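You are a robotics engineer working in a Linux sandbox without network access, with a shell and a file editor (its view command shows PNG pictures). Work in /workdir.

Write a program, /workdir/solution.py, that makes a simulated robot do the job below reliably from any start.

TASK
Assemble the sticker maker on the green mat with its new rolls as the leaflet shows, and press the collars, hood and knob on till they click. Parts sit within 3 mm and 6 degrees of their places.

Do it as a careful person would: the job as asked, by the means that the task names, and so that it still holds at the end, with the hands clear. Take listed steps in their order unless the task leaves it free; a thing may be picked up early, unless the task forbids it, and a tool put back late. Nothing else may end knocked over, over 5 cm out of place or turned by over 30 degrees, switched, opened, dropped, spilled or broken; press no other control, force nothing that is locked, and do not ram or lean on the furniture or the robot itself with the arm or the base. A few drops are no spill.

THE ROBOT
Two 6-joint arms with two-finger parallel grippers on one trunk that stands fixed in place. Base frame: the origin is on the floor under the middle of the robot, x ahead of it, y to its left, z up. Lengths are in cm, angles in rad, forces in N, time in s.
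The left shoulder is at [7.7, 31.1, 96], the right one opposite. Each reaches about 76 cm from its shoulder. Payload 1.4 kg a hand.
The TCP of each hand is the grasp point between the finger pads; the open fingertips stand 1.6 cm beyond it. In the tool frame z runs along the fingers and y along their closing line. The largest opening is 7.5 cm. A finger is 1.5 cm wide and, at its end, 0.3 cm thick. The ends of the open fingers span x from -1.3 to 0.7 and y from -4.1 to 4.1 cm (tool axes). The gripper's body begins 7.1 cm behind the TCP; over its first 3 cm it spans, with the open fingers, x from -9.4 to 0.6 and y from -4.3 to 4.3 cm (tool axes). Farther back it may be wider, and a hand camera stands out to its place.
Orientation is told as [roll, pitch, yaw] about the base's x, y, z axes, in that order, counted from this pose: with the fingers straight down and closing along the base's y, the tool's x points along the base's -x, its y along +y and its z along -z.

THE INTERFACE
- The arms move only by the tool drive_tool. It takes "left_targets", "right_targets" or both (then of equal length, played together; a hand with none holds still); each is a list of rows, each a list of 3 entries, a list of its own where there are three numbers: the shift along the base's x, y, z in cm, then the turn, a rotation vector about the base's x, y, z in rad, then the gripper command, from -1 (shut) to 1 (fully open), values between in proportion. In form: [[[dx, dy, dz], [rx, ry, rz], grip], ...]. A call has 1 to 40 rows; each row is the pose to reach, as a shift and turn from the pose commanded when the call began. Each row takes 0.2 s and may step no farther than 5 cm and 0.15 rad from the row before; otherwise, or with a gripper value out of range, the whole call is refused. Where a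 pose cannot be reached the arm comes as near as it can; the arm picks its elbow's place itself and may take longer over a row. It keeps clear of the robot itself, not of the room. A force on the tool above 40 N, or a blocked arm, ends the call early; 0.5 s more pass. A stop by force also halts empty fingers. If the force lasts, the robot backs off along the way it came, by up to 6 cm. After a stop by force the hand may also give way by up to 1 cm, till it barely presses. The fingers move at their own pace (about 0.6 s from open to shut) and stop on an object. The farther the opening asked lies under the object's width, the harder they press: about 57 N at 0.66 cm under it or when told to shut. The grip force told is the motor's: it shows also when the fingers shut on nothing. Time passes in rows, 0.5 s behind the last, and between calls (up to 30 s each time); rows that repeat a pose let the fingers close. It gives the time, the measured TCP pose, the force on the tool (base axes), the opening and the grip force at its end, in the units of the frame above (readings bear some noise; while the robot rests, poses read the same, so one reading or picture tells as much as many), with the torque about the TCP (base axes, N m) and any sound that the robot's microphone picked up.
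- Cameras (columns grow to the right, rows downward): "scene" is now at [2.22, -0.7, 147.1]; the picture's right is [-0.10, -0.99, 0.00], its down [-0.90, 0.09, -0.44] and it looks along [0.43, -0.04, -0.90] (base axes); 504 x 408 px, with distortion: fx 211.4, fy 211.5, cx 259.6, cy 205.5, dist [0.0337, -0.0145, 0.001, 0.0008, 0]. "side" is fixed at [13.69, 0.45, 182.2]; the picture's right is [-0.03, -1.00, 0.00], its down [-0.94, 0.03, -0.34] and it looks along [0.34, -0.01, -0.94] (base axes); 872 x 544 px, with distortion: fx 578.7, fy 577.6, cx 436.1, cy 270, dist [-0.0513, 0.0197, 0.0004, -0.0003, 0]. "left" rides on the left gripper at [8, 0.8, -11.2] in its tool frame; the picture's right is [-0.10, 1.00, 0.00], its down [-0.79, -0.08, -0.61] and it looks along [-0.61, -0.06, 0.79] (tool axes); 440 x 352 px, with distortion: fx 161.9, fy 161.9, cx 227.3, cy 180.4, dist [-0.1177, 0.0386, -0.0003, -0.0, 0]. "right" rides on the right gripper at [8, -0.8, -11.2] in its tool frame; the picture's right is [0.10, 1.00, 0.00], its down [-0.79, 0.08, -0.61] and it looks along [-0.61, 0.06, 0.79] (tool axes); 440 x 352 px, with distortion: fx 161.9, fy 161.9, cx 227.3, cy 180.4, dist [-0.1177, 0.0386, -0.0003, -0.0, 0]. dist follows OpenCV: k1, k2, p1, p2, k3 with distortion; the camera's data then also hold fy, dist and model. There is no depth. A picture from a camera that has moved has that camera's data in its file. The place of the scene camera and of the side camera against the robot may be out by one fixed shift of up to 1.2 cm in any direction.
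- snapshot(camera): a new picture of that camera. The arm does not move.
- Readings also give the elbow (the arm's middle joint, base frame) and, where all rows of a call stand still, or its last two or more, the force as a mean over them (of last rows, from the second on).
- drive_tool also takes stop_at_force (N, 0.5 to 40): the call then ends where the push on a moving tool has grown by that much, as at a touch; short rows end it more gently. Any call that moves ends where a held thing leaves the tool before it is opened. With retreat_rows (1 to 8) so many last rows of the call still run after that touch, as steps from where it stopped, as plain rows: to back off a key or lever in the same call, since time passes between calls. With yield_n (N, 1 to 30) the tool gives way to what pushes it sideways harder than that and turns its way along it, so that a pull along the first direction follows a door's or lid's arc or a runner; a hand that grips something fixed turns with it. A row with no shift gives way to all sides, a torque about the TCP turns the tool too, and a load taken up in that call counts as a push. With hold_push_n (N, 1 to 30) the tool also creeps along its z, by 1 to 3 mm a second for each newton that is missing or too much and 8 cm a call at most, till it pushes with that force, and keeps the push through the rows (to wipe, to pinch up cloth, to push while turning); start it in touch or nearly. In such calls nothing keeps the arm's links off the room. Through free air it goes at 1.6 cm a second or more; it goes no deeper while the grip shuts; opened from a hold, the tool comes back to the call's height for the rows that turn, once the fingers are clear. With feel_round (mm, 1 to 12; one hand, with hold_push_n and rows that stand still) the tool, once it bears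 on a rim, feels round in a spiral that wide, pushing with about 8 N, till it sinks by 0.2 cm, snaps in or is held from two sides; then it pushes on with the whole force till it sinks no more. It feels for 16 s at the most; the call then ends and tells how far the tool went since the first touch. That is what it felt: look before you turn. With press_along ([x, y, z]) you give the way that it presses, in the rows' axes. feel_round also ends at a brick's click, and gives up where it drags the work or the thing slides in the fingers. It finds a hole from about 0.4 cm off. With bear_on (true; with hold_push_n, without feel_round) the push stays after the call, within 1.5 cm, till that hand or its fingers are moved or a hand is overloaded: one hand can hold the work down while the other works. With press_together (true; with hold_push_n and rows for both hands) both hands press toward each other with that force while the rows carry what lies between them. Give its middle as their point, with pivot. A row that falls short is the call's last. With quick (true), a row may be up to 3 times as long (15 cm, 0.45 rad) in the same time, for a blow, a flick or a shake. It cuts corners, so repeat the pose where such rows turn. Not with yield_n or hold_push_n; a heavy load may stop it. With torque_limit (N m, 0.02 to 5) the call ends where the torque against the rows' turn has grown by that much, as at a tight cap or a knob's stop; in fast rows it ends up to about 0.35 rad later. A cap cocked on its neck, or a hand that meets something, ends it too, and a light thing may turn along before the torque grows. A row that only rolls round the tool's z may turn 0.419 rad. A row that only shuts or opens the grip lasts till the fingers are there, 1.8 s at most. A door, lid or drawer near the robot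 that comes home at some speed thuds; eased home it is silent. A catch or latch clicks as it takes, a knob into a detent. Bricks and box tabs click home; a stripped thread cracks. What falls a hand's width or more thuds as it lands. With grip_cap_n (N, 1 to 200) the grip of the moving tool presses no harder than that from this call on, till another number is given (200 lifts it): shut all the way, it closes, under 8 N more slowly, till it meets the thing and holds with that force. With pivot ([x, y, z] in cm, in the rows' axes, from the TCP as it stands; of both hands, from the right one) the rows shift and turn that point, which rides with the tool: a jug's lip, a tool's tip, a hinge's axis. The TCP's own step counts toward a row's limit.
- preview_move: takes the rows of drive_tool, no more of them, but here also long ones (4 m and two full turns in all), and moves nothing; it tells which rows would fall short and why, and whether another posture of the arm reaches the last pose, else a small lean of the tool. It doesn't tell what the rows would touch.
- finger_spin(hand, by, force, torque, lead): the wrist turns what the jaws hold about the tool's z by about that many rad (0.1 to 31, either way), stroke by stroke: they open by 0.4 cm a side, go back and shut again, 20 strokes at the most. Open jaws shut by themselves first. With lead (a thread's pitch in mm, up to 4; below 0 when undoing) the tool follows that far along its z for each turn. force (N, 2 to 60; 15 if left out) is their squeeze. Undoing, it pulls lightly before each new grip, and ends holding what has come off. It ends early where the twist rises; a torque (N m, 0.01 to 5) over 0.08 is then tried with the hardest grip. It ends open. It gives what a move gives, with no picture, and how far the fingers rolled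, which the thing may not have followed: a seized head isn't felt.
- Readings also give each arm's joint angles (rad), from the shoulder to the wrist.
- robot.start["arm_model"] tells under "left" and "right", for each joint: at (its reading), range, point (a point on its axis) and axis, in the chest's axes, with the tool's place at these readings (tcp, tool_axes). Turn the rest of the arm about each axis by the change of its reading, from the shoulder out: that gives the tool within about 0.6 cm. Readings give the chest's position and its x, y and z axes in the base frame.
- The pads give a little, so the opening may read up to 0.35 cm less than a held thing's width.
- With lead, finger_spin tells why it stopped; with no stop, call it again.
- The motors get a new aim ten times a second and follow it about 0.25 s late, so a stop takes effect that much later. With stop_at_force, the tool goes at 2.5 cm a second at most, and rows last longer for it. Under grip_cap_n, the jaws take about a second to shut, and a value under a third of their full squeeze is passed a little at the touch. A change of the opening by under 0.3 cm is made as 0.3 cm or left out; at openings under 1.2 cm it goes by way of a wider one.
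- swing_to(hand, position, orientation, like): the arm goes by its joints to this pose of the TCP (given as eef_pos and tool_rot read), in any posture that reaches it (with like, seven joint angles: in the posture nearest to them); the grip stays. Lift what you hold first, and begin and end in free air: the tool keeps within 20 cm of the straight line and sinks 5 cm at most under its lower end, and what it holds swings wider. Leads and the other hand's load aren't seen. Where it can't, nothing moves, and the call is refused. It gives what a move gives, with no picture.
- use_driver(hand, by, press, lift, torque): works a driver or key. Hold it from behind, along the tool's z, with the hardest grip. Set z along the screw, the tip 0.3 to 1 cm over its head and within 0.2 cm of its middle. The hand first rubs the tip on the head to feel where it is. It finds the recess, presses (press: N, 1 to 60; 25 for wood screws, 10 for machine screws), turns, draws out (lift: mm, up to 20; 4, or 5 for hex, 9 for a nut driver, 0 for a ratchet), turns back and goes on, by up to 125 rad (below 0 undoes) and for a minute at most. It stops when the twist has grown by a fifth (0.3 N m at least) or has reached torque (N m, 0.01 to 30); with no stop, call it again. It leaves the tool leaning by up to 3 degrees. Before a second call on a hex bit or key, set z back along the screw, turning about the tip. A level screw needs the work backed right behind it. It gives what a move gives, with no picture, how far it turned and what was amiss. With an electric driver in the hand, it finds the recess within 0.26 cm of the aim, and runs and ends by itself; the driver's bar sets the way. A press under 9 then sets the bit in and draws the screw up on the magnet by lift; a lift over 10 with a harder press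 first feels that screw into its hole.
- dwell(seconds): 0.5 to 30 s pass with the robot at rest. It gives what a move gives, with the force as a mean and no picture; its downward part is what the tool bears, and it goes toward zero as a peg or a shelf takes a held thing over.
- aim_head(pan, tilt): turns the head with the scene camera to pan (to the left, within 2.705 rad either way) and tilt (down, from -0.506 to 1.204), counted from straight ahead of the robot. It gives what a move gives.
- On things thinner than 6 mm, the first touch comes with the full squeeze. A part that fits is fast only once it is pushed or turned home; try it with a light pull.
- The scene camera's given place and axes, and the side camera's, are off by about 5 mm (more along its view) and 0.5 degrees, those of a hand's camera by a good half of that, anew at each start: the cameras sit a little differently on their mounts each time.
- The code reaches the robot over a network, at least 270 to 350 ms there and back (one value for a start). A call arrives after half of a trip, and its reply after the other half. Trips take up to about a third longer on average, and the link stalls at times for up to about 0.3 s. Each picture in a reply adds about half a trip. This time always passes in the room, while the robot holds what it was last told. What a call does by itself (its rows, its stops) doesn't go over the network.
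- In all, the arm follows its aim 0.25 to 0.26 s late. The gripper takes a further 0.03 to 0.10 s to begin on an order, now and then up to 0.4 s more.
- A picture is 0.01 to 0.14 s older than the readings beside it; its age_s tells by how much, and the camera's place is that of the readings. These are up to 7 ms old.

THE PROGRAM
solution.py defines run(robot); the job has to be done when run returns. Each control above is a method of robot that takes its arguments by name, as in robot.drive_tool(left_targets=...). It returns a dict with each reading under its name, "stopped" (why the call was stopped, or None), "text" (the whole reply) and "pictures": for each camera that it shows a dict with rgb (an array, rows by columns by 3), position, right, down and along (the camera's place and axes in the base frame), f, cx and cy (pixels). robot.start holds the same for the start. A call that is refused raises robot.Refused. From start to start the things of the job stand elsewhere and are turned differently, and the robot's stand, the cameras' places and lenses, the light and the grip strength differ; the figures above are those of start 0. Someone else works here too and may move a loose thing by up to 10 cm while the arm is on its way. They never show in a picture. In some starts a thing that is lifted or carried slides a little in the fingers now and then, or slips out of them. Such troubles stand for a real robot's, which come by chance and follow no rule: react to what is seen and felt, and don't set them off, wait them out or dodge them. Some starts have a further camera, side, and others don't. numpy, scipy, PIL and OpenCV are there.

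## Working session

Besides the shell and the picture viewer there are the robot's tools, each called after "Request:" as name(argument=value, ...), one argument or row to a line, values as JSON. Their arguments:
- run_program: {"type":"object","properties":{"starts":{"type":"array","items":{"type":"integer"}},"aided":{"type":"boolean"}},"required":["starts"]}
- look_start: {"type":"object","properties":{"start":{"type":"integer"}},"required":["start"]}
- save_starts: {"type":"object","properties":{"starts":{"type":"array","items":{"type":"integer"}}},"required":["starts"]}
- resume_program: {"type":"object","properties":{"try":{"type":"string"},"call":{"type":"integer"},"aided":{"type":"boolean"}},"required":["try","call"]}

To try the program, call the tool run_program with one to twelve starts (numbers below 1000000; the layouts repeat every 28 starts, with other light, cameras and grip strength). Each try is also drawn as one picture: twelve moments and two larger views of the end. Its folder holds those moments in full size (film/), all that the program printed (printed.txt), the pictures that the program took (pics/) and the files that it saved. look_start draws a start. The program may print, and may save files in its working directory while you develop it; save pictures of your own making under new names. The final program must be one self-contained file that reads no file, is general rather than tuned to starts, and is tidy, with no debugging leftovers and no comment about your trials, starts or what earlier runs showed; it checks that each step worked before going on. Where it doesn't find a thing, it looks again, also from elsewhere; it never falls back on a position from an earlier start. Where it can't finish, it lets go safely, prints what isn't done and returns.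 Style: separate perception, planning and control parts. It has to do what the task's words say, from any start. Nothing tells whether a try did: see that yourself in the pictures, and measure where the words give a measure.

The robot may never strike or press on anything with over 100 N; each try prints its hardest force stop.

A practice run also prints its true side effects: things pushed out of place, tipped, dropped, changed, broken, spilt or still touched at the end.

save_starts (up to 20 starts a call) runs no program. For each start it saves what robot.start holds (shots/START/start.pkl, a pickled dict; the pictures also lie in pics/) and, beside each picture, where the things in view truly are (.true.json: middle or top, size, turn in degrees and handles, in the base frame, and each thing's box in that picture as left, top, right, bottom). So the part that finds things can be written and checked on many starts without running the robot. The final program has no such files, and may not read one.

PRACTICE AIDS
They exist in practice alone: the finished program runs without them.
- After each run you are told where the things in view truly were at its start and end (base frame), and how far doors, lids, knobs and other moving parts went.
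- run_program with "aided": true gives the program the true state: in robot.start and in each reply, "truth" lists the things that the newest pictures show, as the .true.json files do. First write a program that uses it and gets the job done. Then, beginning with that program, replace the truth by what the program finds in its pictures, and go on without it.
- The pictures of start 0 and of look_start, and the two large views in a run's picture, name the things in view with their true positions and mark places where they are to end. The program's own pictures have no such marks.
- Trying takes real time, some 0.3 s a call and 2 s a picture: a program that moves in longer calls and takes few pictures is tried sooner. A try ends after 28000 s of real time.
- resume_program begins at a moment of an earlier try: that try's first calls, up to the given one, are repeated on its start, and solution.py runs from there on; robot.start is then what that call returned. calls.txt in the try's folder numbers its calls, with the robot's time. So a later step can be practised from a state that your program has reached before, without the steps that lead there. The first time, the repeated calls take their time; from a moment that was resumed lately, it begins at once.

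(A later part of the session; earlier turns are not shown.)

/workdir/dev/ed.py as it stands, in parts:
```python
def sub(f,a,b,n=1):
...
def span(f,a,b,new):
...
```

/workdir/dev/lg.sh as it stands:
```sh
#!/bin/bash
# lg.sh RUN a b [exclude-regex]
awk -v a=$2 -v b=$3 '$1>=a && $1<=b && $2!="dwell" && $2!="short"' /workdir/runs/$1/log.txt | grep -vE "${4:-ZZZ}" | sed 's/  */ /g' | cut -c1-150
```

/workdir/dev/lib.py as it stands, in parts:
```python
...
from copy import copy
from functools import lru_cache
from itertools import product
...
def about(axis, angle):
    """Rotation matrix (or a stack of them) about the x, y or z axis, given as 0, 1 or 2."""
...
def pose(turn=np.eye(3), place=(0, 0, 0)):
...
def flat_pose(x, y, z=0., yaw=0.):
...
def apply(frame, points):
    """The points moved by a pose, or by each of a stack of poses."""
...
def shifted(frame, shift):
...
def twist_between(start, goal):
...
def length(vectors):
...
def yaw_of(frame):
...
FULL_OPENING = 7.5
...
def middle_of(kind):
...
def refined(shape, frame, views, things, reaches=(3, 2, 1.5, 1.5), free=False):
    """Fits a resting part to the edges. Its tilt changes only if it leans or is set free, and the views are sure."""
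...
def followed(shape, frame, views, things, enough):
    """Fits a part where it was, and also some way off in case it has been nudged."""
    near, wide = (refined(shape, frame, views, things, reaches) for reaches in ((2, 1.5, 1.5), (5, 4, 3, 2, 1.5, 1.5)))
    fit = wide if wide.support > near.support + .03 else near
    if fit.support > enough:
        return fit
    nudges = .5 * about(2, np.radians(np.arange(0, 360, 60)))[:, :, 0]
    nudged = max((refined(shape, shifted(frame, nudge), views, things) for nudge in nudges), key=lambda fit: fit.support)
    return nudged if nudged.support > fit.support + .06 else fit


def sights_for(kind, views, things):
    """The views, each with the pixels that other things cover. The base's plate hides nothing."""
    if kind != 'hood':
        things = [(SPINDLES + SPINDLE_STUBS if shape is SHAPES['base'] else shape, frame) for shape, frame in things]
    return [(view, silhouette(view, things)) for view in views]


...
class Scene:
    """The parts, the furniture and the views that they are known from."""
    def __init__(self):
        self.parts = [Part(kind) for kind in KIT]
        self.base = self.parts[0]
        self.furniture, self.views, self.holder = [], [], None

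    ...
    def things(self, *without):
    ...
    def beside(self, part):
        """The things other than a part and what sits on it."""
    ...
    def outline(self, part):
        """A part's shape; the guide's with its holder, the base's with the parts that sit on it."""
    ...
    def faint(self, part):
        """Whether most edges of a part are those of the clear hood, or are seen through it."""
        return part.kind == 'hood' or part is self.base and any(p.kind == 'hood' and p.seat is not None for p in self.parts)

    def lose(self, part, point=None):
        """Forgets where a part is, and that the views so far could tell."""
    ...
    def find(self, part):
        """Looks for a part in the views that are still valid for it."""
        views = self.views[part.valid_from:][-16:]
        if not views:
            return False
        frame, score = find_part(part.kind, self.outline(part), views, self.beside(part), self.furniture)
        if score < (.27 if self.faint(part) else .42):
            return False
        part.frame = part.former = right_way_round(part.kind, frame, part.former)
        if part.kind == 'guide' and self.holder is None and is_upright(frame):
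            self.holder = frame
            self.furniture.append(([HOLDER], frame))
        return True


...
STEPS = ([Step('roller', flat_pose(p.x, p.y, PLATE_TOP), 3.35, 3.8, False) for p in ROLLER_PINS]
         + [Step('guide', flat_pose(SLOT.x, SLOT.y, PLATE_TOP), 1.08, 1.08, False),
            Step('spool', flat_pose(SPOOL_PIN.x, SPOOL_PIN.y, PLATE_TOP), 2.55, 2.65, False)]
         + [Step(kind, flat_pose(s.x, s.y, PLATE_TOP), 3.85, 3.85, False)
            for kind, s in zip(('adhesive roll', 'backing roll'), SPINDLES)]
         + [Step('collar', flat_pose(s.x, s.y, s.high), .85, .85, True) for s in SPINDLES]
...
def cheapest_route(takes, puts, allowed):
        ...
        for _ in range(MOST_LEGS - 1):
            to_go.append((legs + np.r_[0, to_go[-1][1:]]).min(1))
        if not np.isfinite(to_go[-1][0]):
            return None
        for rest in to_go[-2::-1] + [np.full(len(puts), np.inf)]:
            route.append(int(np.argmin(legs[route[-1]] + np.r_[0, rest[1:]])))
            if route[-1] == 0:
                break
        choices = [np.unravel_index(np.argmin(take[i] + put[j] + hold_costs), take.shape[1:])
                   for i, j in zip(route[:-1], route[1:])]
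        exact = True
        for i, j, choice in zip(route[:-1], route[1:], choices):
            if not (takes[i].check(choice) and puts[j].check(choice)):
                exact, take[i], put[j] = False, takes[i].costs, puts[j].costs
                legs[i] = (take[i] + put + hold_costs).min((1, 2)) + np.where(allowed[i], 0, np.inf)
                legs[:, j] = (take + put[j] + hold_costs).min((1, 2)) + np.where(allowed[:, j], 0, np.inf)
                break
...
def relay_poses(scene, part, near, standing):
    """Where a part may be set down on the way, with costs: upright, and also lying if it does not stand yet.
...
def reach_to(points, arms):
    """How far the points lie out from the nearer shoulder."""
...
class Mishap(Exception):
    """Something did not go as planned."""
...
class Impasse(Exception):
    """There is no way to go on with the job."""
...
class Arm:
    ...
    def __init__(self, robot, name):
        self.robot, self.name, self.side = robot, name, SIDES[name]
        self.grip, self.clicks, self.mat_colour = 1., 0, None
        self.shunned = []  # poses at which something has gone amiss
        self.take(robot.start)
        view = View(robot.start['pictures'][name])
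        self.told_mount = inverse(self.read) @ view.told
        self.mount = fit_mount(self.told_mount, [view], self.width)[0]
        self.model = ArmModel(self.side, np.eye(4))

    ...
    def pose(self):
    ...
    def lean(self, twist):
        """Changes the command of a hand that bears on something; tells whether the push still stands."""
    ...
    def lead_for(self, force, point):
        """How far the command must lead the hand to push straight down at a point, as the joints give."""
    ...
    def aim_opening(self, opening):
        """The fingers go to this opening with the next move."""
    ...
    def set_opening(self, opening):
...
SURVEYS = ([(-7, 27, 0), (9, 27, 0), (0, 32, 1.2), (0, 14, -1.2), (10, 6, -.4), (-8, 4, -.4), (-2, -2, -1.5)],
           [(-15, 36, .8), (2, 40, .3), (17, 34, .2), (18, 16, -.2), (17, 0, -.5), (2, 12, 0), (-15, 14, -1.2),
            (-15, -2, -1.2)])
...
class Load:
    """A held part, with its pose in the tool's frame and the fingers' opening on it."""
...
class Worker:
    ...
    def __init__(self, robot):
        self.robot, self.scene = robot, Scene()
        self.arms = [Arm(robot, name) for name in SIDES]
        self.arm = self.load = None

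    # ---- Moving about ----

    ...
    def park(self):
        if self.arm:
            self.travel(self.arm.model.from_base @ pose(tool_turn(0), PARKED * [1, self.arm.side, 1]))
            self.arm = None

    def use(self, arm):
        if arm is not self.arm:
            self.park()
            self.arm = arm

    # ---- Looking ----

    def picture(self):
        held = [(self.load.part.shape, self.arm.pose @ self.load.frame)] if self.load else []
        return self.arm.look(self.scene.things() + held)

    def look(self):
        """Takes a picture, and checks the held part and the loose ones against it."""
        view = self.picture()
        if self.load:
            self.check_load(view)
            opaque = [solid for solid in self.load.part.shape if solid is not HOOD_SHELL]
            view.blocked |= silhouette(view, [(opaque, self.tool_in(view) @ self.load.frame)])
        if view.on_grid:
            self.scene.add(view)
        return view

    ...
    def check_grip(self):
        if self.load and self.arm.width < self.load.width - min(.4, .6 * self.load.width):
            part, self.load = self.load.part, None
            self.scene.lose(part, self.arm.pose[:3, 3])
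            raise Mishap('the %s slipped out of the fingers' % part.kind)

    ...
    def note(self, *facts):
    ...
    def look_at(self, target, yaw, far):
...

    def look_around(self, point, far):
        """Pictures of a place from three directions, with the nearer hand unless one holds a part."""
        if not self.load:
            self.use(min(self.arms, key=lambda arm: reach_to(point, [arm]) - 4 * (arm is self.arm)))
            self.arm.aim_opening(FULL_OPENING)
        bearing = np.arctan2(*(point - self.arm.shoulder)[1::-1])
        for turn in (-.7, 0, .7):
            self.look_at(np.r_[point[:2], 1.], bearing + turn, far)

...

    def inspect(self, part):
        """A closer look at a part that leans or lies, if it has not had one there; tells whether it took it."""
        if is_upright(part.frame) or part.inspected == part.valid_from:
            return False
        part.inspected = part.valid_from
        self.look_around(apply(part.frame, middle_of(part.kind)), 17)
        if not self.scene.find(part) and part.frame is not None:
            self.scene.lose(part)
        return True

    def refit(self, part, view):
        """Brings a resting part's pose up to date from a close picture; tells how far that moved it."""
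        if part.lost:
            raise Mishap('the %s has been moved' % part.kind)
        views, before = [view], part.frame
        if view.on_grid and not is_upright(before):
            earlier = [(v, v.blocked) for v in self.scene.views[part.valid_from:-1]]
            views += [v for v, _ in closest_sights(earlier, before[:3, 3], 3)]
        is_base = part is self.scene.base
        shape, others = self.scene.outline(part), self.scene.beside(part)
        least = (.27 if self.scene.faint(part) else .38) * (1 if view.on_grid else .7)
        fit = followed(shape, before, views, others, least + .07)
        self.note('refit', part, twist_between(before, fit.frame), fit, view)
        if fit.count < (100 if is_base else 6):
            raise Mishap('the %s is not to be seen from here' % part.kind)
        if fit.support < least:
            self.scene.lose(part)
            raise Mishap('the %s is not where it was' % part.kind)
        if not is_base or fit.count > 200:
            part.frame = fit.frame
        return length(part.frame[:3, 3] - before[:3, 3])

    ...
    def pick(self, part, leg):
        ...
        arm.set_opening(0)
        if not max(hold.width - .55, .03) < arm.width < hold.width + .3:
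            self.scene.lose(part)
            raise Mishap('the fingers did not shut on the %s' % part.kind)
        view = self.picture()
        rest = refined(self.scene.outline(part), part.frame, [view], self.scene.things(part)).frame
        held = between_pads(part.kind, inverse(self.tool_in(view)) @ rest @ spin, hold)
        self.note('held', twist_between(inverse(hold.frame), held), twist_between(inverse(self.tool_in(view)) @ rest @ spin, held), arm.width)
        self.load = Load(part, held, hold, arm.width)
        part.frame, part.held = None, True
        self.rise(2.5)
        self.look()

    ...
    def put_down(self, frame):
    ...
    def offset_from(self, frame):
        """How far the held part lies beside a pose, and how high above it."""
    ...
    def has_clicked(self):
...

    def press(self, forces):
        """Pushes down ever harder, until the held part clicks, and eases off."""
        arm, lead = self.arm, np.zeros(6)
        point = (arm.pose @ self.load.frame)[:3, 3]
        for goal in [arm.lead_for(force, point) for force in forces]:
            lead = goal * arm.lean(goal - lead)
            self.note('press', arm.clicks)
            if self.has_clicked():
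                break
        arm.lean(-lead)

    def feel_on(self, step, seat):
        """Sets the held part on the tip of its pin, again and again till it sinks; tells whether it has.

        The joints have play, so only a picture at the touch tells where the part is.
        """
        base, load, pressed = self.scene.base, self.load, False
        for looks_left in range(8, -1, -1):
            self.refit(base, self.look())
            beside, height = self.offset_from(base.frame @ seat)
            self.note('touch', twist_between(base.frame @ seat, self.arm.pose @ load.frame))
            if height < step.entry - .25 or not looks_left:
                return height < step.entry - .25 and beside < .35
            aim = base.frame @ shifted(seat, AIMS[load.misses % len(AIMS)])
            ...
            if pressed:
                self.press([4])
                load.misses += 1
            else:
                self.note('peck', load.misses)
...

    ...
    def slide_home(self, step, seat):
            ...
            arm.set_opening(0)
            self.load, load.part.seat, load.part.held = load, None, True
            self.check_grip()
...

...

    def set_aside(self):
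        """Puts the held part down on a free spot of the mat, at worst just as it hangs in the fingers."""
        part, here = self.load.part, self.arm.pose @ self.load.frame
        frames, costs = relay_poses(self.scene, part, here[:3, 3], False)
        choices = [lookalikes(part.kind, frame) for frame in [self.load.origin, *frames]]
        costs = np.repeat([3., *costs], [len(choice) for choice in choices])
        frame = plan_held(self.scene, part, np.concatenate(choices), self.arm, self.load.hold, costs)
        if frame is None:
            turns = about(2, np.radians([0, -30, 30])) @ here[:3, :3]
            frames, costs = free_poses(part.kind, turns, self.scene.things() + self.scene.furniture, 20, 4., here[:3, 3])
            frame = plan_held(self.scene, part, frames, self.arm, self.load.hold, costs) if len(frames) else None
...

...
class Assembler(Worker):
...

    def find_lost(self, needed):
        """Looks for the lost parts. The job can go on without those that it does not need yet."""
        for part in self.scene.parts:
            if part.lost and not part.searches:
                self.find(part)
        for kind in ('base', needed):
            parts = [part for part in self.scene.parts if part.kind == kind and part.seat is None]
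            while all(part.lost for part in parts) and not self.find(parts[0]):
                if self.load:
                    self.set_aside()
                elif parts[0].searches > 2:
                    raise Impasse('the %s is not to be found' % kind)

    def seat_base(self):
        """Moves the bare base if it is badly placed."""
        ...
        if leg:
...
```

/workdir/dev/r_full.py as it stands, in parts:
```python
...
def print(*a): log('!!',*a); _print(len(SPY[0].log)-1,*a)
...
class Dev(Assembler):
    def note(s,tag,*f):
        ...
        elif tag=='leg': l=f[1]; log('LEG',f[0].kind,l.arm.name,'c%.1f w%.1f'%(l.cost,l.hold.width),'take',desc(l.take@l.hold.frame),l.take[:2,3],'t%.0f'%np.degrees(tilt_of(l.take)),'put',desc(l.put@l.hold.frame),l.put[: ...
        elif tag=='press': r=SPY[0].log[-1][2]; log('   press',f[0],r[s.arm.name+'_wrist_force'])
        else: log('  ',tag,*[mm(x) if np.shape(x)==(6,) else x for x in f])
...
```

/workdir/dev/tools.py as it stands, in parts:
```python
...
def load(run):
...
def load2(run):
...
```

```bash
cd /workdir/dev; ./lg.sh 042_start25 395 453 inhand | cut -c1-150;  ./lg.sh 042_start9 395 440 | cut -c1-150; grep -n "LEG base\|LEG knob" ../runs/042_start9/log.txt
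```

```text
 399 refit base [-1.0 -0.8 0.0 | -0.0 0.0 -0.6] 0.66 n914 
 403 refit base [0.1 0.1 0.0 | -0.0 0.0 0.0] 0.61 n884 
 407 refit base [-0.1 -0.0 -0.0 | -0.0 0.0 -0.0] 0.55 n765 
 407 touch [-0.0 0.6 3.4 | -0.1 0.3 -0.1]
 408 lowered [0.5 0.3 1.4 | 0.2 -0.2 -0.1]
 409 press 2 [5.3, 3.8, 3.7]
 410 press 2 [-0.8, -0.3, 7.9]
 411 press 2 [2.7, 2.3, 14.9]
 412 press 3 [3.1, 2.9, 19.0]
 413 pressed [-2.3 -1.0 2.4 | -0.1 -0.1 -0.0]
 415 LEG knob left c4.7 w3.3 take y-52 p20 [-15.65 -1.51] t1 put y-33 p20 [-4.68 5.01] t0 
 418 refit knob [0.1 0.0 0.0 | -0.2 -0.1 -0.0] 0.64 n73 T(-0.1 0.3 0.0 t0/1) 
 420 refit knob [-0.2 -0.3 0.0 | 0.0 0.0 0.0] 0.63 n74 T(0.1 0.6 0.0 t0/1) 
 423 refit knob [0.1 0.2 0.0 | 0.1 0.0 0.0] 0.57 n74 T(0.0 0.4 0.0 t0/1) 
 424 grasp [0.4 -0.2 0.8 | 0.2 -0.0 -0.2]
 426 held [0.9 -0.0 -1.0 | 0.1 0.2 0.2] [0.0 0.3 0.0 | -0.0 0.0 0.0] 3.28
 430 refit base [-5.0 -1.9 0.0 | -0.0 -0.0 0.4] 0.37 n908 
 432 refit base [-0.1 -0.0 0.0 | -0.0 -0.0 0.1] 0.36 n860 
 436 refit base [0.0 -0.1 0.0 | -0.0 0.0 -0.2] 0.38 n829 
 436 touch [3.2 -0.8 10.9 | -0.1 -0.3 0.4]
 436 peck 0
 438 refit base [-0.0 -0.0 0.0 | -0.0 -0.0 0.0] 0.37 n801 
 438 touch [-0.5 -0.8 11.0 | 0.3 -0.2 -0.1]
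 439 press 0 [0.4, 0.4, 5.1]
 441 refit base [-0.1 -0.0 0.0 | -0.0 0.0 -0.0] 0.37 n807 
 441 touch [-0.4 -1.5 10.9 | 0.1 -0.3 -0.2]
 441 peck 1
 443 refit base [0.1 -0.0 0.0 | -0.0 -0.0 -0.0] 0.37 n806 
 443 touch [-0.6 -0.1 11.1 | 0.5 -0.0 0.1]
 444 press 0 [1.6, -0.4, 2.2]
 446 refit base [-0.0 -0.1 0.0 | -0.0 -0.0 -0.1] 0.39 n767 
 446 touch [-0.4 0.8 2.9 | 0.5 0.5 0.1]
 447 lowered [-1.4 0.8 0.8 | 0.2 0.1 0.1]
 448 press 0 [0.3, -0.2, 6.4]
 449 press 1 [1.5, -1.4, 12.3]
 450 pressed [0.4 0.9 0.2 | 0.1 0.0 -0.0]
 453 !! LEFT []
 453 cpu 53
 395 inhand w3.95 T(0.2 -0.5 0.3 t0/0) OFFGRID
 395 refit base [-0.1 0.1 -0.0 | 0.0 0.0 0.1] 0.51 n797 OFFGRID
 401 inhand w3.95 T(0.3 0.3 0.3 t0/0) OFFGRID
 401 refit base [-0.7 -0.9 -0.0 | 0.0 0.0 -0.0] 0.42 n778 OFFGRID
 401 touch [0.8 -0.1 2.5 | -0.3 0.2 -0.1]
 402 lowered [0.2 0.2 1.3 | 0.1 -0.1 0.1]
 403 press 2 [1.7, -0.3, 6.5]
 404 press 2 [1.0, -0.9, 12.5]
 405 press 3 [-0.2, -0.9, 0.7]
 406 pressed [0.1 0.2 -0.9 | -0.1 -0.5 0.0]
 408 LEG knob left c9.7 w3.3 take y-30 p45 [ 7.2 -4.89] t0 put y-60 p45 [10.12 8.52] t0 
 410 refit knob [0.1 0.2 0.0 | 0.0 -0.0 0.0] 0.74 n69 T(-0.4 0.1 -0.0 t0/0) 
 412 refit knob [-0.0 -0.0 0.0 | -0.0 -0.0 -0.0] 0.77 n66 T(-0.3 0.2 -0.0 t0/0) 
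 416 refit knob [-0.1 -0.1 0.0 | -0.0 -0.0 -0.0] 0.76 n63 T(-0.2 0.3 -0.0 t0/0) 
 416 grasp [-0.2 0.4 -2.1 | 0.2 0.2 0.1]
 418 held [1.2 0.0 1.2 | -0.2 0.3 -0.2] [0.0 0.2 0.0 | 0.1 0.0 -0.1] 3.28
 420 inhand w3.28 T(-0.4 -0.2 -0.1 t2/2) 
 422 inhand w3.28 T(0.1 -0.8 -0.2 t1/1) 
 422 refit base [0.7 1.4 0.0 | -0.0 0.0 0.0] 0.39 n521 
 424 inhand w3.28 T(1.3 -0.8 1.3 t0/1) 
 424 refit base [-1.8 0.7 -0.0 | 0.0 0.0 0.4] 0.30 n571 
 428 inhand w3.28 T(0.0 -0.5 -0.9 t0/0) 
 428 refit base [2.4 -0.9 0.0 | -0.0 0.0 -0.8] 0.36 n523 
 428 touch [-1.5 0.7 8.2 | 0.1 -0.1 0.7]
 429 press 3 [4.0, -0.4, 2.6]
 431 inhand w3.28 T(-0.3 -0.5 -0.2 t0/1) 
 431 refit base [-0.4 0.4 0.0 | -0.0 0.0 0.2] 0.39 n511 
 431 touch [-1.0 0.6 7.1 | 0.5 0.1 0.8]
 432 lowered [-0.4 0.9 3.3 | 0.3 -0.3 0.4]
 433 press 3 [0.5, -0.6, 7.2]
 434 press 3 [0.4, 0.2, 12.4]
 435 press 4 [-1.8, -0.2, 0.0]
 436 pressed [0.2 -0.3 -0.1 | -0.1 -0.4 0.1]
 439 !! LEFT []
 439 cpu 64
1:  32 LEG base left c10.0 w0.6 take y-30 p30 [ 3.53 -0.01] t0 put y-30 p30 [ 8. 14.] t0 
12:  61 LEG knob left c25.5 w3.3 take y-12 p54 [16.44 -1.98] t28 put y-30 p52 [ 6.18 -4.1 ] t29 relay
16:  66 LEG knob left c27.8 w3.3 take y-2 p55 [16.73 -2.07] t20 put y-40 p55 [ 6.08 -4.06] t20 relay
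259: 408 LEG knob left c9.7 w3.3 take y-30 p45 [ 7.2  -4.89] t0 put y-60 p45 [10.12  8.52] t0 
```

```bash
cd /workdir/dev; cat tools.py | cut -c1-220
```

```text
import pickle,glob,sys,os,time
sys.path.insert(0,'/workdir/tmp'); sys.path.insert(0,'/workdir/dev')
from lib import *
from mont import mont
np.set_printoptions(precision=2,suppress=True,linewidth=170)
KIND={'sticker maker base':'base','adhesive roll':'adhesive roll','pinch roller':'roller','backing paper roll':'backing roll','take-up spool':'spool','exit guide':'guide','retaining collar':'collar','clear hood':'hood','
def mkview(d):
    v=View.__new__(View); v.__dict__.update(d); return v
def load(run):
    mat,V=pickle.load(open(f'/workdir/runs/{run}/views.pkl','rb')); log=pickle.load(open(f'/workdir/runs/{run}/log.pkl','rb'))
    return mat,[mkview(d) for d in V],log
def alltruth(log):
    out=[]
    for n,k,r in log[::-1]:
        for t in r.get('truth') or []:
            if not any(o['name']==t['name'] and (length(np.array(o['centre'])-t['centre'])<1 or KIND.get(t['name']) not in('roller','collar')) for o in out): out.append(t)
    return out
def draw(v,things,ctr,s=5,half=45,step=.12,col=(255,255,0)):
    c=np.round(v.project(np.array(ctr,float))).astype(int)-half
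    im=cv2.warpAffine(np.ascontiguousarray(v.rgb[...,::-1]),np.array([[s,0,-c[0]*s],[0,s,-c[1]*s]],float),(2*half*s,2*half*s),flags=cv2.INTER_CUBIC)
    for shape,M in things:
        eye=apply(inverse(M),v.eye); P,_=edge_points(shape,eye,step); P=P[~hides(shape,P,eye)]
        for p in (v.project(apply(M,P))-c)*s:
            if abs(p).max()<5000: cv2.circle(im,tuple(np.round(p).astype(int)),0,col,1)
    return im
RUNS=['010_start1','010_start9']+['011_start%d'%s for s in (0,4,5,12,13,14,15,17,18,20,25,27)]
def truth_mat(log,mat):
    m=[t for t in alltruth(log) if 'board' in t['name']]
    return flat_pose(*m[0]['centre'],np.radians(m[0]['yaw']+90)) if m else flat_pose(55,-2,74.9)
def truth_things(log,mat):
    Mt=truth_mat(log,mat); out=[]
    for t in alltruth(log):
        if t['name'] in KIND: out.append((KIND[t['name']],apply(inverse(Mt),t['centre']),np.radians(t['yaw'])-yaw_of(Mt),t['tilt']))
    return out
def load2(run):
    mat,V=pickle.load(open(f'/workdir/runs/{run}/views.pkl','rb')); log=pickle.load(open(f'/workdir/runs/{run}/log.pkl','rb')); out={}
    for d in V:
        v=mkview(d); v.rgb=np.ascontiguousarray(log[v.call][2]['pictures'][v.arm]['rgb'],np.uint8); v.blocked=np.unpackbits(v.blocked)[:v.height*v.width].reshape(v.height,v.width)>0; out[v.call]=v
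    return mat,out,log
def tr(log,call,name,mat):
    return [(apply(inverse(mat),t['centre']),t['tilt'],t['yaw']) for t in log[call][2].get('truth') or [] if name in t['name']]
def shot(v,ctr,s=5,half=45,kinds=None):
    th=[(SHAPES[k],f) for k,f in v.things if f is not None and (kinds is None or k in kinds)]
    if v.load: th.append((SHAPES[v.load[0]],v.frame@inverse(v.mount)@v.load[1]))
    if ctr is None: ctr=(v.frame@inverse(v.mount))[:3,3]
    im=draw(v,th,ctr,s,half,.25); cv2.putText(im,str(v.call),(4,16),0,.6,(0,255,255),2); return im
```

```bash
cd /workdir/dev; cat > t69.py <<'E'
from tools import *
import re
def scene_at(v):
    sc=Scene(); b=v.things[0][1]
    for p,(k,f) in zip(sc.parts,v.things):
        st=[s for s in STEPS if s.kind==k and f is not None and b is not None and length((b@s.seat-f)[:3,3])<.01]
        if st: p.seat=st[0].seat
        else: p.frame=f
    return sc
def chance(shape,frame,views,things):
    return np.median([refined(shape,shifted(frame,n),views,things,(1.5,1.5)).support for n in 1.1*about(2,np.radians([20,110,200,290])+yaw_of(frame))[:,:,0]])
def one(run):
    mat,V,log=load2(run); rng=np.random.default_rng(0); out=[]
    for l in open('/workdir/runs/%s/log.txt'%run):
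        w=l.split()
        if w[1]!='refit' or w[2] not in('base','hood'): continue
        v=V[int(w[0])]; sc=scene_at(v); p=[p for p in sc.parts if p.kind==w[2]][0]
        if p.frame is None or not(w[2]=='hood' or v.load and v.load[0] in('hood','knob')): continue
        sh,ot=sc.outline(p),sc.beside(p); g=followed(sh,p.frame,[v],ot,.3); c=chance(sh,g.frame,[v],ot)
        a=rng.uniform(0,6.3); wrong=p.frame@flat_pose(*(rng.uniform(1.5,5)*np.array([np.cos(a),np.sin(a)])),0,rng.normal()*.1)
        b=followed(sh,wrong,[v],ot,.34); cb=chance(sh,b.frame,[v],ot)
        out.append(((w[2],v.load and v.load[0]),g.support,c,b.support,cb,length((b.frame-g.frame)[:3,3])))
    return out
from multiprocessing import Pool
runs=[os.path.basename(d) for d in sorted(glob.glob('/workdir/runs/042_*'))]+['039_start17','039_start18','039_start26']
R=sum(Pool(2).map(one,runs),[])
for key in {r[0] for r in R}:
    X=np.array([r[1:] for r in R if r[0]==key]); W=X[X[:,4]>.4]
    print(key,len(X),'good',np.percentile(X[:,0],[0,5,50]),'ratio',np.percentile(X[:,0]/X[:,1],[0,5,50]),'wrong',np.percentile(W[:,2],[50,95,100]),'ratio',np.percentile(W[:,2]/W[:,3],[50,95,100]))
E
time python t69.py
```

```text
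('base', 'hood') 36 good [0.25 0.38 0.51] ratio [1.45 2.12 2.56] wrong [0.15 0.2  0.22] ratio [1.02 1.16 1.36]
('hood', None) 47 good [0.19 0.37 0.49] ratio [1.45 2.03 2.94] wrong [0.19 0.37 0.42] ratio [1.27 2.83 3.88]
('base', 'knob') 56 good [0.3  0.34 0.42] ratio [1.62 1.71 2.09] wrong [0.16 0.2  0.25] ratio [1.02 1.24 1.29]
real	1m0.063s
user	1m40.767s
sys	0m0.847s
```

```bash
cd /workdir/dev; grep -n "self.load = \|self.load, \|, self.load =" ../src/70_skills.py; cat > /tmp/e.py <<'E'
from ed import *
A,S,F,P,H='60_arm.py','70_skills.py','40_finding.py','50_planning.py','30_shapes.py'
sub(A,"self.grip, self.clicks, self.mat_colour = 1., 0, None","self.grip, self.load, self.clicks, self.mat_colour = 1., None, 0, None")
sub(S,"""        self.arm = self.load = None

""","""        self.arm = None

    @property
    def load(self):
        return self.arm.load if self.arm else None

""")
sub(S,"""            self.arm = arm

""",'''            self.arm = arm

    def use_loaded(self):
        """Turns to the hand that holds a part; tells whether one does."""
        for arm in self.arms:
            if arm.load:
                self.use(arm)
        return self.load is not None

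''')
sub(S,"part, self.load = self.load.part, None","part, self.arm.load = self.load.part, None")
sub(S,"self.load = Load(part, held, hold, arm.width)","arm.load = Load(part, held, hold, arm.width)")
sub(S,"        self.load = None\n        self.arm.set_opening(load","        self.arm.load = None\n        self.arm.set_opening(load")
sub(S,"self.load, load.part.seat, load.part.held = load, None, True","arm.load, load.part.seat, load.part.held = load, None, True")
sub(S,"                    self.load = None\n","                    self.arm.load = None\n")
span(S,"    def look_around(","    def inspect(",'''    def look_around(self, arm, point, far):
        """Pictures of a place from three directions."""
        self.use(arm)
        if not self.load:
            arm.aim_opening(FULL_OPENING)
        bearing = np.arctan2(*(point - arm.shoulder)[1::-1])
        for turn in (-.7, 0, .7):
            self.look_at(np.r_[point[:2], 1.], bearing + turn, far)

    def nearest_first(self, point):
        """The arms in the order in which they are handy for a look at a point."""
        return sorted(self.arms, key=lambda arm: reach_to(point, [arm]) - (arm is self.arm) * (40 if self.load else 4))

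    def find(self, part):
        """Looks for a lost part where it last was, and then all over the table with the free hands."""
        part.searches += 1
        looks = [partial(self.survey, arm, targets) for targets in SURVEYS[::-1] for arm in self.arms if not arm.load]
        if part.last_seen is not None:
            looks[:0] = [partial(self.look_around, arm, part.last_seen, 26) for arm in self.nearest_first(part.last_seen)]
        for look in looks:
            look()
            if self.scene.find(part):
                part.searches = 0
                return True
        return False

''')
sub(S,"        self.look_around(apply(part.frame, middle_of(part.kind)), 17)\n","        middle = apply(part.frame, middle_of(part.kind))\n        self.look_around(self.nearest_first(middle)[0], middle, 17)\n")
sub('00_head.py',"from functools import lru_cache","from functools import lru_cache, partial")
span(S,"        least = (.27 if self.scene.faint","            self.scene.lose(part)\n            raise Mishap('the %s is not where",'''        faint = self.scene.faint(part)
        least = (.27 if faint else .38) * (1 if view.on_grid else .7)
        fit = followed(shape, before, views, others, least + .07)
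        self.note('refit', part, twist_between(before, fit.frame), fit, view)
        if fit.count < (100 if is_base else 6):
            raise Mishap('the %s is not to be seen from here' % part.kind)
        if fit.support < least and not (is_base and faint and stands_out(shape, fit, views, others)):
''')
span(F,"    nudges = .5 * about","def sights_for",'''    nudges = [flat_pose(*.5 * about(2, k * np.pi / 3)[:2, 0]) for k in range(6)] + [flat_pose(0, 0, yaw=yaw) for yaw in (-.1, .1)]
    starts = [pose(nudge[:3, :3] @ frame[:3, :3], frame[:3, 3] + nudge[:3, 3]) for nudge in nudges]
    nudged = max((refined(shape, start, views, things) for start in starts), key=lambda fit: fit.support)
    return nudged if nudged.support > fit.support + .06 else fit


def stands_out(shape, fit, views, things):
    """Whether a weak fit is still far better than those that chance gives beside it."""
    asides = 1.1 * about(2, yaw_of(fit.frame) + np.radians([20, 110, 200, 290]))[:, :, 0]
    chance = np.median([refined(shape, shifted(fit.frame, aside), views, things, (1.5, 1.5)).support for aside in asides])
    return fit.support > max(1.55 * chance, .2)


''')
sub(F,"""    nudges = [flat_pose(*.5 * about(2, k * np.pi / 3)[:2, 0]) for k in range(6)] + [flat_pose(0, 0, yaw=yaw) for yaw in (-.1, .1)]
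    starts = [pose(nudge[:3, :3] @ frame[:3, :3], frame[:3, 3] + nudge[:3, 3]) for nudge in nudges]
""","""    starts = [*shifted(frame, .5 * about(2, np.radians(np.arange(0, 360, 60)))[:, :, 0]),
              *pose(about(2, [-.1, .1]) @ frame[:3, :3], frame[:3, 3])]
""")
sub(F,"""        return part.kind == 'hood' or part is self.base and any(p.kind == 'hood' and p.seat is not None for p in self.parts)""","""        return part is self.hood or part is self.base and (self.hood.held or self.hood.seat is not None)""")
sub(F,"        self.base = self.parts[0]\n","        self.base, self.hood = self.parts[:2]\n")
sub(F,"        if score < (.27 if self.faint(part) else .42):","        if score < (.27 if self.faint(part) and not self.hood.held else .42) * (.8 if part.searches > 1 else 1):")
span(S,"    def press(self","    def feel_on",'''    def press(self, forces, deepest=np.inf):
        """Pushes down ever harder, until the held part clicks or has sunk that deep, and eases off."""
        arm, lead, start = self.arm, np.zeros(6), self.arm.pose @ self.load.frame
        for goal in [arm.lead_for(force, start[:3, 3]) for force in forces]:
            lead = goal * arm.lean(goal - lead)
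            self.note('press', arm.clicks, round(self.offset_from(start)[1], 2))
            if self.has_clicked() or self.offset_from(start)[1] < -deepest:
                break
        arm.lean(-lead)

''')
sub(S,"self.press([4])","self.press((1.5, 2.7, 4), .35)")
span(S,"    def find_lost(","    def seat_base",'''    def find_lost(self, needed):
        """Looks for the lost parts. The job can go on without those that it does not need yet."""
        for part in self.scene.parts:
            if part.lost and not part.searches and not self.use_loaded():
                self.find(part)
        for kind in ('base', needed):
            parts = [part for part in self.scene.parts if part.kind == kind and part.seat is None]
            while all(part.lost for part in parts) and not self.find(parts[0]):
                if self.use_loaded():
                    self.set_aside()
                elif parts[0].searches > 2:
                    raise Impasse('the %s is not to be found' % kind)

''')
sub(S,"        if self.load:\n            self.set_aside()\n            return False","        if self.use_loaded():\n            self.set_aside()\n            return False",2)
sub(S,"        if self.load:\n            put = plan_held","        if self.use_loaded():\n            put = plan_held")
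sub(S,"        if self.load:\n            self.set_aside()\n        self.park()","        if self.use_loaded():\n            self.set_aside()\n        self.park()")
span(S,"    def set_aside(self","        choices = [",'''    def set_aside(self):
        """Puts the held part down on a free spot of the mat, at worst just as it hangs in the fingers.

        While the base is lost, only the spot that the part came from is known to be free.
        """
        part, here = self.load.part, self.arm.pose @ self.load.frame
        if self.scene.base.lost:
            return self.put_down(self.load.origin)
        frames, costs = relay_poses(self.scene, part, here[:3, 3], False)
''')
E
PYTHONPATH=. python /tmp/e.py; sed -i "s/log('   press',f\[0\],r/log('   press',*f,r/" r_full.py; python build.py r_full.py; grep -n "^def pose" -A8 ../src/10_geometry.py; python - <<'E'
from lib import *
f=flat_pose(1,2,0,.3); print(pose(about(2, [-.1, .1]) @ f[:3, :3], f[:3, 3]).shape, shifted(f, .5 * about(2, np.radians(np.arange(0, 360, 60)))[:, :, 0]).shape)
E
```

```text
46:        self.arm = self.load = None
101:            part, self.load = self.load.part, None
112:        self.note('inhand', slide, self.load, view)
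224:        self.load = Load(part, held, hold, arm.width)
234:        self.load = None
281:        base, load, pressed = self.scene.base, self.load, False
349:            self.load, load.part.seat, load.part.held = load, None, True
407:                    self.load = None
2305 lines
30:def pose(turn=np.eye(3), place=(0, 0, 0)):
31-    turn, place = np.asarray(turn, float), np.asarray(place, float)
32-    out = np.zeros(np.broadcast_shapes(turn.shape[:-2], place.shape[:-1]) + (4, 4))
33-    out[..., :3, :3], out[..., :3, 3], out[..., 3, 3] = turn, place, 1
34-    return out
35-
36-
37-def flat_pose(x, y, z=0., yaw=0.):
38-    return pose(about(2, yaw), (x, y, z))
(2, 4, 4) (6, 4, 4)
```

Request:
run_program(
  starts=[16,19,20,21,22,23,24,27],
  aided=true,
)

```text
start 16: the program ran to its end; ended at 650 s after 356 calls; force stops 0; side effects: none; picture: runs/043_start16/film.png
truly, at the start (base frame, cm): sticker maker base middle [48.5, -12.0, 77.8], turned -90.0 degrees; adhesive roll middle [48.7, 8.6, 76.8], turned 140.0 degrees; pinch roller middle [58.9, -2.2, 76.8], turned 32.0 degrees; backing paper roll middle [62.4, 6.4, 76.5], turned -124.0 degrees; pinch roller middle [55.3, 10.6, 76.8], turned -101.0 degrees; take-up spool middle [29.1, -36.7, 78.2], turned 12.0 degrees; exit guide middle [34.5, -18.0, 76.9], turned -90.0 degrees; retaining collar middle [39.2, 14.6, 75.4], turned -118.0 degrees; retaining collar middle [42.8, 18.9, 75.4], turned -2.0 degrees; clear hood middle [51.1, -37.1, 78.5], turned -143.0 degrees; winding knob middle [29.8, -23.7, 75.8], turned -54.0 degrees; green project board middle [45.0, -12.0, 74.9], turned -90.0 degrees
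truly, at the end (base frame, cm): sticker maker base middle [48.4, -12.1, 77.8], turned -90.0 degrees; adhesive roll middle [51.7, -7.1, 77.8], turned 134.0 degrees; pinch roller middle [49.5, -13.3, 77.8], turned 21.0 degrees; backing paper roll middle [45.1, -7.1, 77.8], turned 126.0 degrees; pinch roller middle [47.3, -13.3, 77.8], turned -143.0 degrees; take-up spool middle [51.8, -17.5, 79.2], turned 7.0 degrees; exit guide middle [46.6, -17.7, 77.9], turned -90.0 degrees; retaining collar middle [51.7, -7.1, 80.3], turned -148.0 degrees; retaining collar middle [45.1, -7.1, 80.3], turned -21.0 degrees; clear hood middle [48.4, -12.1, 79.6], turned -90.0 degrees; winding knob middle [51.8, -17.5, 82.3], turned -43.0 degrees
293 The collar has slid in the fingers.
356 LEFT []

start 19: the program ran to its end; ended at 837 s after 457 calls; force stops 0; side effects: none; picture: runs/043_start19/film.png
truly, at the start (base frame, cm): sticker maker base middle [61.8, -3.6, 77.8], turned 34.0 degrees; adhesive roll middle [62.3, 29.2, 76.6], turned -49.0 degrees; pinch roller middle [38.1, 7.4, 76.8], turned -90.0 degrees; backing paper roll middle [43.4, 24.2, 76.8], turned -97.0 degrees; pinch roller middle [66.2, 20.6, 76.8], turned 48.0 degrees; take-up spool middle [56.5, 20.4, 78.2], turned -132.0 degrees; exit guide middle [43.3, -10.9, 76.9], turned -90.0 degrees; retaining collar middle [49.0, 25.8, 75.4], turned 85.0 degrees; retaining collar middle [56.9, 14.5, 75.4], turned 2.0 degrees; clear hood middle [57.8, -27.4, 78.5], turned -15.0 degrees; winding knob middle [39.0, -10.9, 75.8], turned -153.0 degrees
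truly, at the end (base frame, cm): sticker maker base middle [51.5, 1.3, 77.8], turned 49.0 degrees; adhesive roll middle [45.7, -0.3, 77.8], turned -50.0 degrees; pinch roller middle [51.4, 2.8, 77.8], turned -95.0 degrees; backing paper roll middle [50.7, -4.6, 77.8], turned -128.0 degrees; pinch roller middle [53.0, 1.5, 77.8], turned 16.0 degrees; take-up spool middle [52.4, 7.6, 79.2], turned -170.0 degrees; exit guide middle [56.3, 4.5, 77.9], turned -130.0 degrees; retaining collar middle [45.6, -0.4, 80.3], turned 54.0 degrees; retaining collar middle [50.6, -4.7, 80.3], turned -42.0 degrees; clear hood middle [51.4, 1.3, 79.6], turned 49.0 degrees; winding knob middle [52.4, 7.6, 82.3], turned -136.0 degrees
457 LEFT []

start 20: the program ran to its end; ended at 787 s after 417 calls; force stops 0; side effects: none; picture: runs/043_start20/film.png
truly, at the start (base frame, cm): sticker maker base middle [46.1, -1.3, 77.8], turned 60.0 degrees; adhesive roll middle [47.0, 26.9, 76.8], turned 6.0 degrees; pinch roller middle [36.5, -19.5, 76.8], turned -12.0 degrees; backing paper roll middle [55.3, 19.4, 76.8], turned -55.0 degrees; pinch roller middle [31.7, 11.4, 76.8], turned -43.0 degrees; take-up spool middle [38.7, 21.0, 78.2], turned 126.0 degrees; exit guide middle [29.5, -8.0, 76.9], turned -90.0 degrees; retaining collar middle [30.9, 25.9, 75.4], turned -162.0 degrees; retaining collar middle [23.6, 8.0, 75.2], turned -95.0 degrees; clear hood middle [46.0, -24.2, 78.5], turned -90.0 degrees; winding knob middle [29.9, -16.1, 75.8], turned 37.0 degrees; green project board middle [40.0, -2.0, 74.9], turned -90.0 degrees; sticker maker leaflet middle [71.4, 9.1, 87.3], turned -88.0 degrees
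truly, at the end (base frame, cm): sticker maker base middle [46.1, -1.3, 77.8], turned 60.0 degrees; adhesive roll middle [40.6, -4.0, 77.8], turned -37.0 degrees; pinch roller middle [47.5, -0.8, 77.8], turned -46.0 degrees; backing paper roll middle [46.4, -7.3, 77.8], turned -80.0 degrees; pinch roller middle [45.7, 0.2, 77.8], turned -45.0 degrees; take-up spool middle [45.8, 5.2, 79.2], turned 91.0 degrees; exit guide middle [50.1, 2.8, 77.9], turned -120.0 degrees; retaining collar middle [46.4, -7.3, 80.3], turned -145.0 degrees; retaining collar middle [40.6, -4.0, 80.3], turned 5.0 degrees; clear hood middle [46.0, -1.3, 79.6], turned 60.0 degrees; winding knob middle [45.8, 5.2, 82.3], turned 74.0 degrees
50 Note: the collar is not to be seen from here.
61 Note: the collar is not to be seen from here.
417 LEFT []

start 21: the program ran to its end; ended at 678 s after 375 calls; force stops 0; side effects: none; picture: runs/043_start21/film.png
truly, at the start (base frame, cm): sticker maker base middle [55.3, 4.6, 77.8], turned -40.0 degrees; adhesive roll middle [64.4, 33.1, 76.8], turned -55.0 degrees; pinch roller middle [38.8, 33.8, 76.8], turned 79.0 degrees; backing paper roll middle [58.0, 19.5, 76.8], turned -90.0 degrees; pinch roller middle [36.3, 24.3, 76.8], turned -168.0 degrees; take-up spool middle [46.2, 32.0, 78.2], turned -7.0 degrees; exit guide middle [39.5, -3.0, 76.9], turned -90.0 degrees; retaining collar middle [53.2, 27.9, 75.4], turned 96.0 degrees; retaining collar middle [39.5, 28.8, 75.4], turned -117.0 degrees; clear hood middle [56.0, -19.2, 78.5], turned -90.0 degrees; winding knob middle [39.7, 15.8, 75.8], turned -159.0 degrees; green project board middle [50.0, 3.0, 74.9], turned -90.0 degrees
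truly, at the end (base frame, cm): sticker maker base middle [51.8, 4.9, 77.8], turned -41.0 degrees; adhesive roll middle [50.1, 10.7, 77.8], turned -87.0 degrees; pinch roller middle [52.0, 3.3, 77.8], turned -111.0 degrees; backing paper roll middle [45.8, 5.7, 77.8], turned -66.0 degrees; pinch roller middle [53.4, 4.9, 77.8], turned -73.0 degrees; take-up spool middle [58.2, 4.0, 79.2], turned -41.0 degrees; exit guide middle [55.0, 0.1, 77.9], turned -41.0 degrees; retaining collar middle [50.1, 10.7, 80.3], turned 79.0 degrees; retaining collar middle [45.8, 5.7, 80.3], turned -148.0 degrees; clear hood middle [51.8, 4.9, 79.6], turned -41.0 degrees; winding knob middle [58.2, 4.0, 82.3], turned -166.0 degrees
142 The guide has slid in the fingers.
375 LEFT []

start 22: the program ran to its end; ended at 652 s after 349 calls; force stops 0; side effects: none; picture: runs/043_start22/film.png
truly, at the start (base frame, cm): sticker maker base middle [53.7, -12.7, 77.8], turned -91.0 degrees; adhesive roll middle [66.2, 11.5, 76.8], turned -21.0 degrees; pinch roller middle [40.0, -13.2, 76.8], turned 157.0 degrees; backing paper roll middle [62.0, 1.7, 76.8], turned 12.0 degrees; pinch roller middle [38.7, -1.5, 76.8], turned 1.0 degrees; take-up spool middle [46.6, 17.9, 78.2], turned -16.0 degrees; exit guide middle [39.6, -18.3, 76.9], turned -91.0 degrees; retaining collar middle [61.5, 18.4, 75.4], turned -28.0 degrees; retaining collar middle [35.1, 3.7, 75.4], turned -151.0 degrees; clear hood middle [55.7, -34.9, 78.5], turned -91.0 degrees; winding knob middle [40.8, -40.4, 75.8], turned 19.0 degrees; green project board middle [50.2, -12.6, 74.9], turned -91.0 degrees
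truly, at the end (base frame, cm): sticker maker base middle [53.6, -12.8, 77.8], turned -91.0 degrees; adhesive roll middle [57.0, -7.8, 77.8], turned -44.0 degrees; pinch roller middle [52.6, -13.9, 77.8], turned 111.0 degrees; backing paper roll middle [50.4, -7.6, 77.8], turned -2.0 degrees; pinch roller middle [54.7, -14.0, 77.8], turned -22.0 degrees; take-up spool middle [56.9, -18.3, 79.2], turned -71.0 degrees; exit guide middle [52.0, -18.3, 77.9], turned -91.0 degrees; retaining collar middle [50.4, -7.7, 80.3], turned -76.0 degrees; retaining collar middle [57.0, -7.8, 80.3], turned -142.0 degrees; clear hood middle [53.7, -12.7, 79.6], turned -91.0 degrees; winding knob middle [56.9, -18.3, 82.3], turned 59.0 degrees
98 The guide has slid in the fingers.
349 LEFT []

start 23: the program ran to its end; ended at 865 s after 458 calls; force stops 0; side effects: none; picture: runs/043_start23/film.png
truly, at the start (base frame, cm): sticker maker base middle [53.2, -1.9, 77.8], turned -92.0 degrees; adhesive roll middle [44.2, 21.3, 76.8], turned -9.0 degrees; pinch roller middle [52.6, 12.3, 76.8], turned -127.0 degrees; backing paper roll middle [58.5, 20.4, 76.8], turned 118.0 degrees; pinch roller middle [63.5, 5.8, 76.8], turned 116.0 degrees; take-up spool middle [45.6, 31.1, 78.2], turned 90.0 degrees; exit guide middle [39.0, -7.2, 76.9], turned -92.0 degrees; retaining collar middle [42.1, 9.2, 75.4], turned 138.0 degrees; retaining collar middle [34.0, 23.0, 75.0], turned -86.0 degrees; clear hood middle [51.8, -28.1, 78.5], turned -107.0 degrees; winding knob middle [41.8, -13.5, 75.8], turned 50.0 degrees; green project board middle [49.7, -1.7, 74.9], turned -92.0 degrees
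truly, at the end (base frame, cm): sticker maker base middle [54.4, -7.8, 77.8], turned -92.0 degrees; adhesive roll middle [57.9, -2.9, 77.8], turned -49.0 degrees; pinch roller middle [55.4, -9.0, 77.8], turned -151.0 degrees; backing paper roll middle [51.2, -2.7, 77.8], turned 97.0 degrees; pinch roller middle [53.3, -8.9, 77.8], turned 131.0 degrees; take-up spool middle [57.7, -13.4, 79.2], turned 1.0 degrees; exit guide middle [52.6, -13.4, 77.9], turned -92.0 degrees; retaining collar middle [51.3, -2.7, 80.3], turned 104.0 degrees; retaining collar middle [57.9, -2.9, 80.3], turned -77.0 degrees; clear hood middle [54.5, -7.8, 79.6], turned -92.0 degrees; winding knob middle [57.7, -13.4, 82.3], turned 39.0 degrees
267 Note: the right hand was stopped (stopped in row 8 (right hand): the held thing left the tool; the commanded pose is now the measured one).
267 Note: the collar slipped out of the fingers.
458 LEFT []

start 24: the program ran to its end; ended at 660 s after 372 calls; force stops 0; side effects: none; picture: runs/043_start24/film.png
truly, at the start (base frame, cm): sticker maker base middle [48.5, 7.1, 77.8], turned -88.0 degrees; adhesive roll middle [55.7, 26.5, 76.8], turned 20.0 degrees; pinch roller middle [39.4, 18.3, 76.8], turned -159.0 degrees; backing paper roll middle [46.2, 41.5, 76.5], turned 94.0 degrees; pinch roller middle [37.7, 36.2, 76.8], turned -111.0 degrees; take-up spool middle [30.6, 34.7, 78.2], turned -138.0 degrees; exit guide middle [34.7, 0.6, 76.9], turned -88.0 degrees; retaining collar middle [39.7, -10.0, 75.4], turned -131.0 degrees; retaining collar middle [55.4, 33.2, 75.4], turned -43.0 degrees; clear hood middle [51.8, -15.0, 78.5], turned -88.0 degrees; winding knob middle [33.5, -6.9, 75.8], turned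 53.0 degrees; green project board middle [45.0, 7.0, 74.9], turned -88.0 degrees
truly, at the end (base frame, cm): sticker maker base middle [48.3, 7.1, 77.8], turned -87.0 degrees; adhesive roll middle [51.4, 12.2, 77.8], turned -4.0 degrees; pinch roller middle [49.4, 6.0, 77.8], turned -164.0 degrees; backing paper roll middle [44.8, 12.0, 77.8], turned -9.0 degrees; pinch roller middle [47.3, 5.9, 77.8], turned -120.0 degrees; take-up spool middle [52.0, 1.8, 79.2], turned -63.0 degrees; exit guide middle [47.0, 1.5, 77.9], turned -88.0 degrees; retaining collar middle [44.8, 12.0, 80.3], turned -109.0 degrees; retaining collar middle [51.4, 12.3, 80.3], turned -73.0 degrees; clear hood middle [48.3, 7.1, 79.6], turned -88.0 degrees; winding knob middle [52.0, 1.8, 82.3], turned 78.0 degrees
372 LEFT []

start 27: the program ran to its end; ended at 933 s after 491 calls; force stops 0; side effects: none; picture: runs/043_start27/film.png
truly, at the start (base frame, cm): sticker maker base middle [52.1, 3.8, 77.6], turned -1.0 degrees; adhesive roll middle [57.0, 20.7, 76.6], turned -25.0 degrees; pinch roller middle [30.1, 30.5, 76.8], turned -76.0 degrees; backing paper roll middle [38.2, 25.5, 76.8], turned -6.0 degrees; pinch roller middle [43.9, 21.3, 76.8], turned -15.0 degrees; take-up spool middle [47.5, 14.6, 78.2], turned 166.0 degrees; exit guide middle [29.5, -3.0, 76.9], turned -90.0 degrees; retaining collar middle [55.5, 33.3, 75.4], turned 78.0 degrees; retaining collar middle [25.6, 25.4, 75.4], turned 44.0 degrees; clear hood middle [45.8, -23.1, 78.5], turned 94.0 degrees; winding knob middle [23.1, -14.0, 75.5], turned -65.0 degrees; green project board middle [40.0, 3.0, 74.9], turned -90.0 degrees
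truly, at the end (base frame, cm): sticker maker base middle [46.1, 0.9, 77.8], turned -1.0 degrees; adhesive roll middle [41.1, 4.2, 77.8], turned -64.0 degrees; pinch roller middle [47.2, -0.2, 77.8], turned -164.0 degrees; backing paper roll middle [41.0, -2.4, 77.8], turned -46.0 degrees; pinch roller middle [47.3, 1.9, 77.8], turned -74.0 degrees; take-up spool middle [51.5, 4.3, 79.2], turned 153.0 degrees; exit guide middle [51.6, -0.8, 77.9], turned 180.0 degrees; retaining collar middle [41.1, 4.3, 80.3], turned 34.0 degrees; retaining collar middle [41.0, -2.3, 80.3], turned -90.0 degrees; clear hood middle [46.0, 0.9, 79.6], turned 0.0 degrees; winding knob middle [51.5, 4.3, 82.3], turned 71.0 degrees
56 The base has slid in the fingers.
107 Note: there is no room to take the knob as it lies.
120 Note: the knob is not to be seen from here.
447 Note: the left hand was stopped (stopped in row 4 (left hand): the held thing left the tool; the commanded pose is now the measured one).
447 Note: the knob slipped out of the fingers.
491 LEFT []
```

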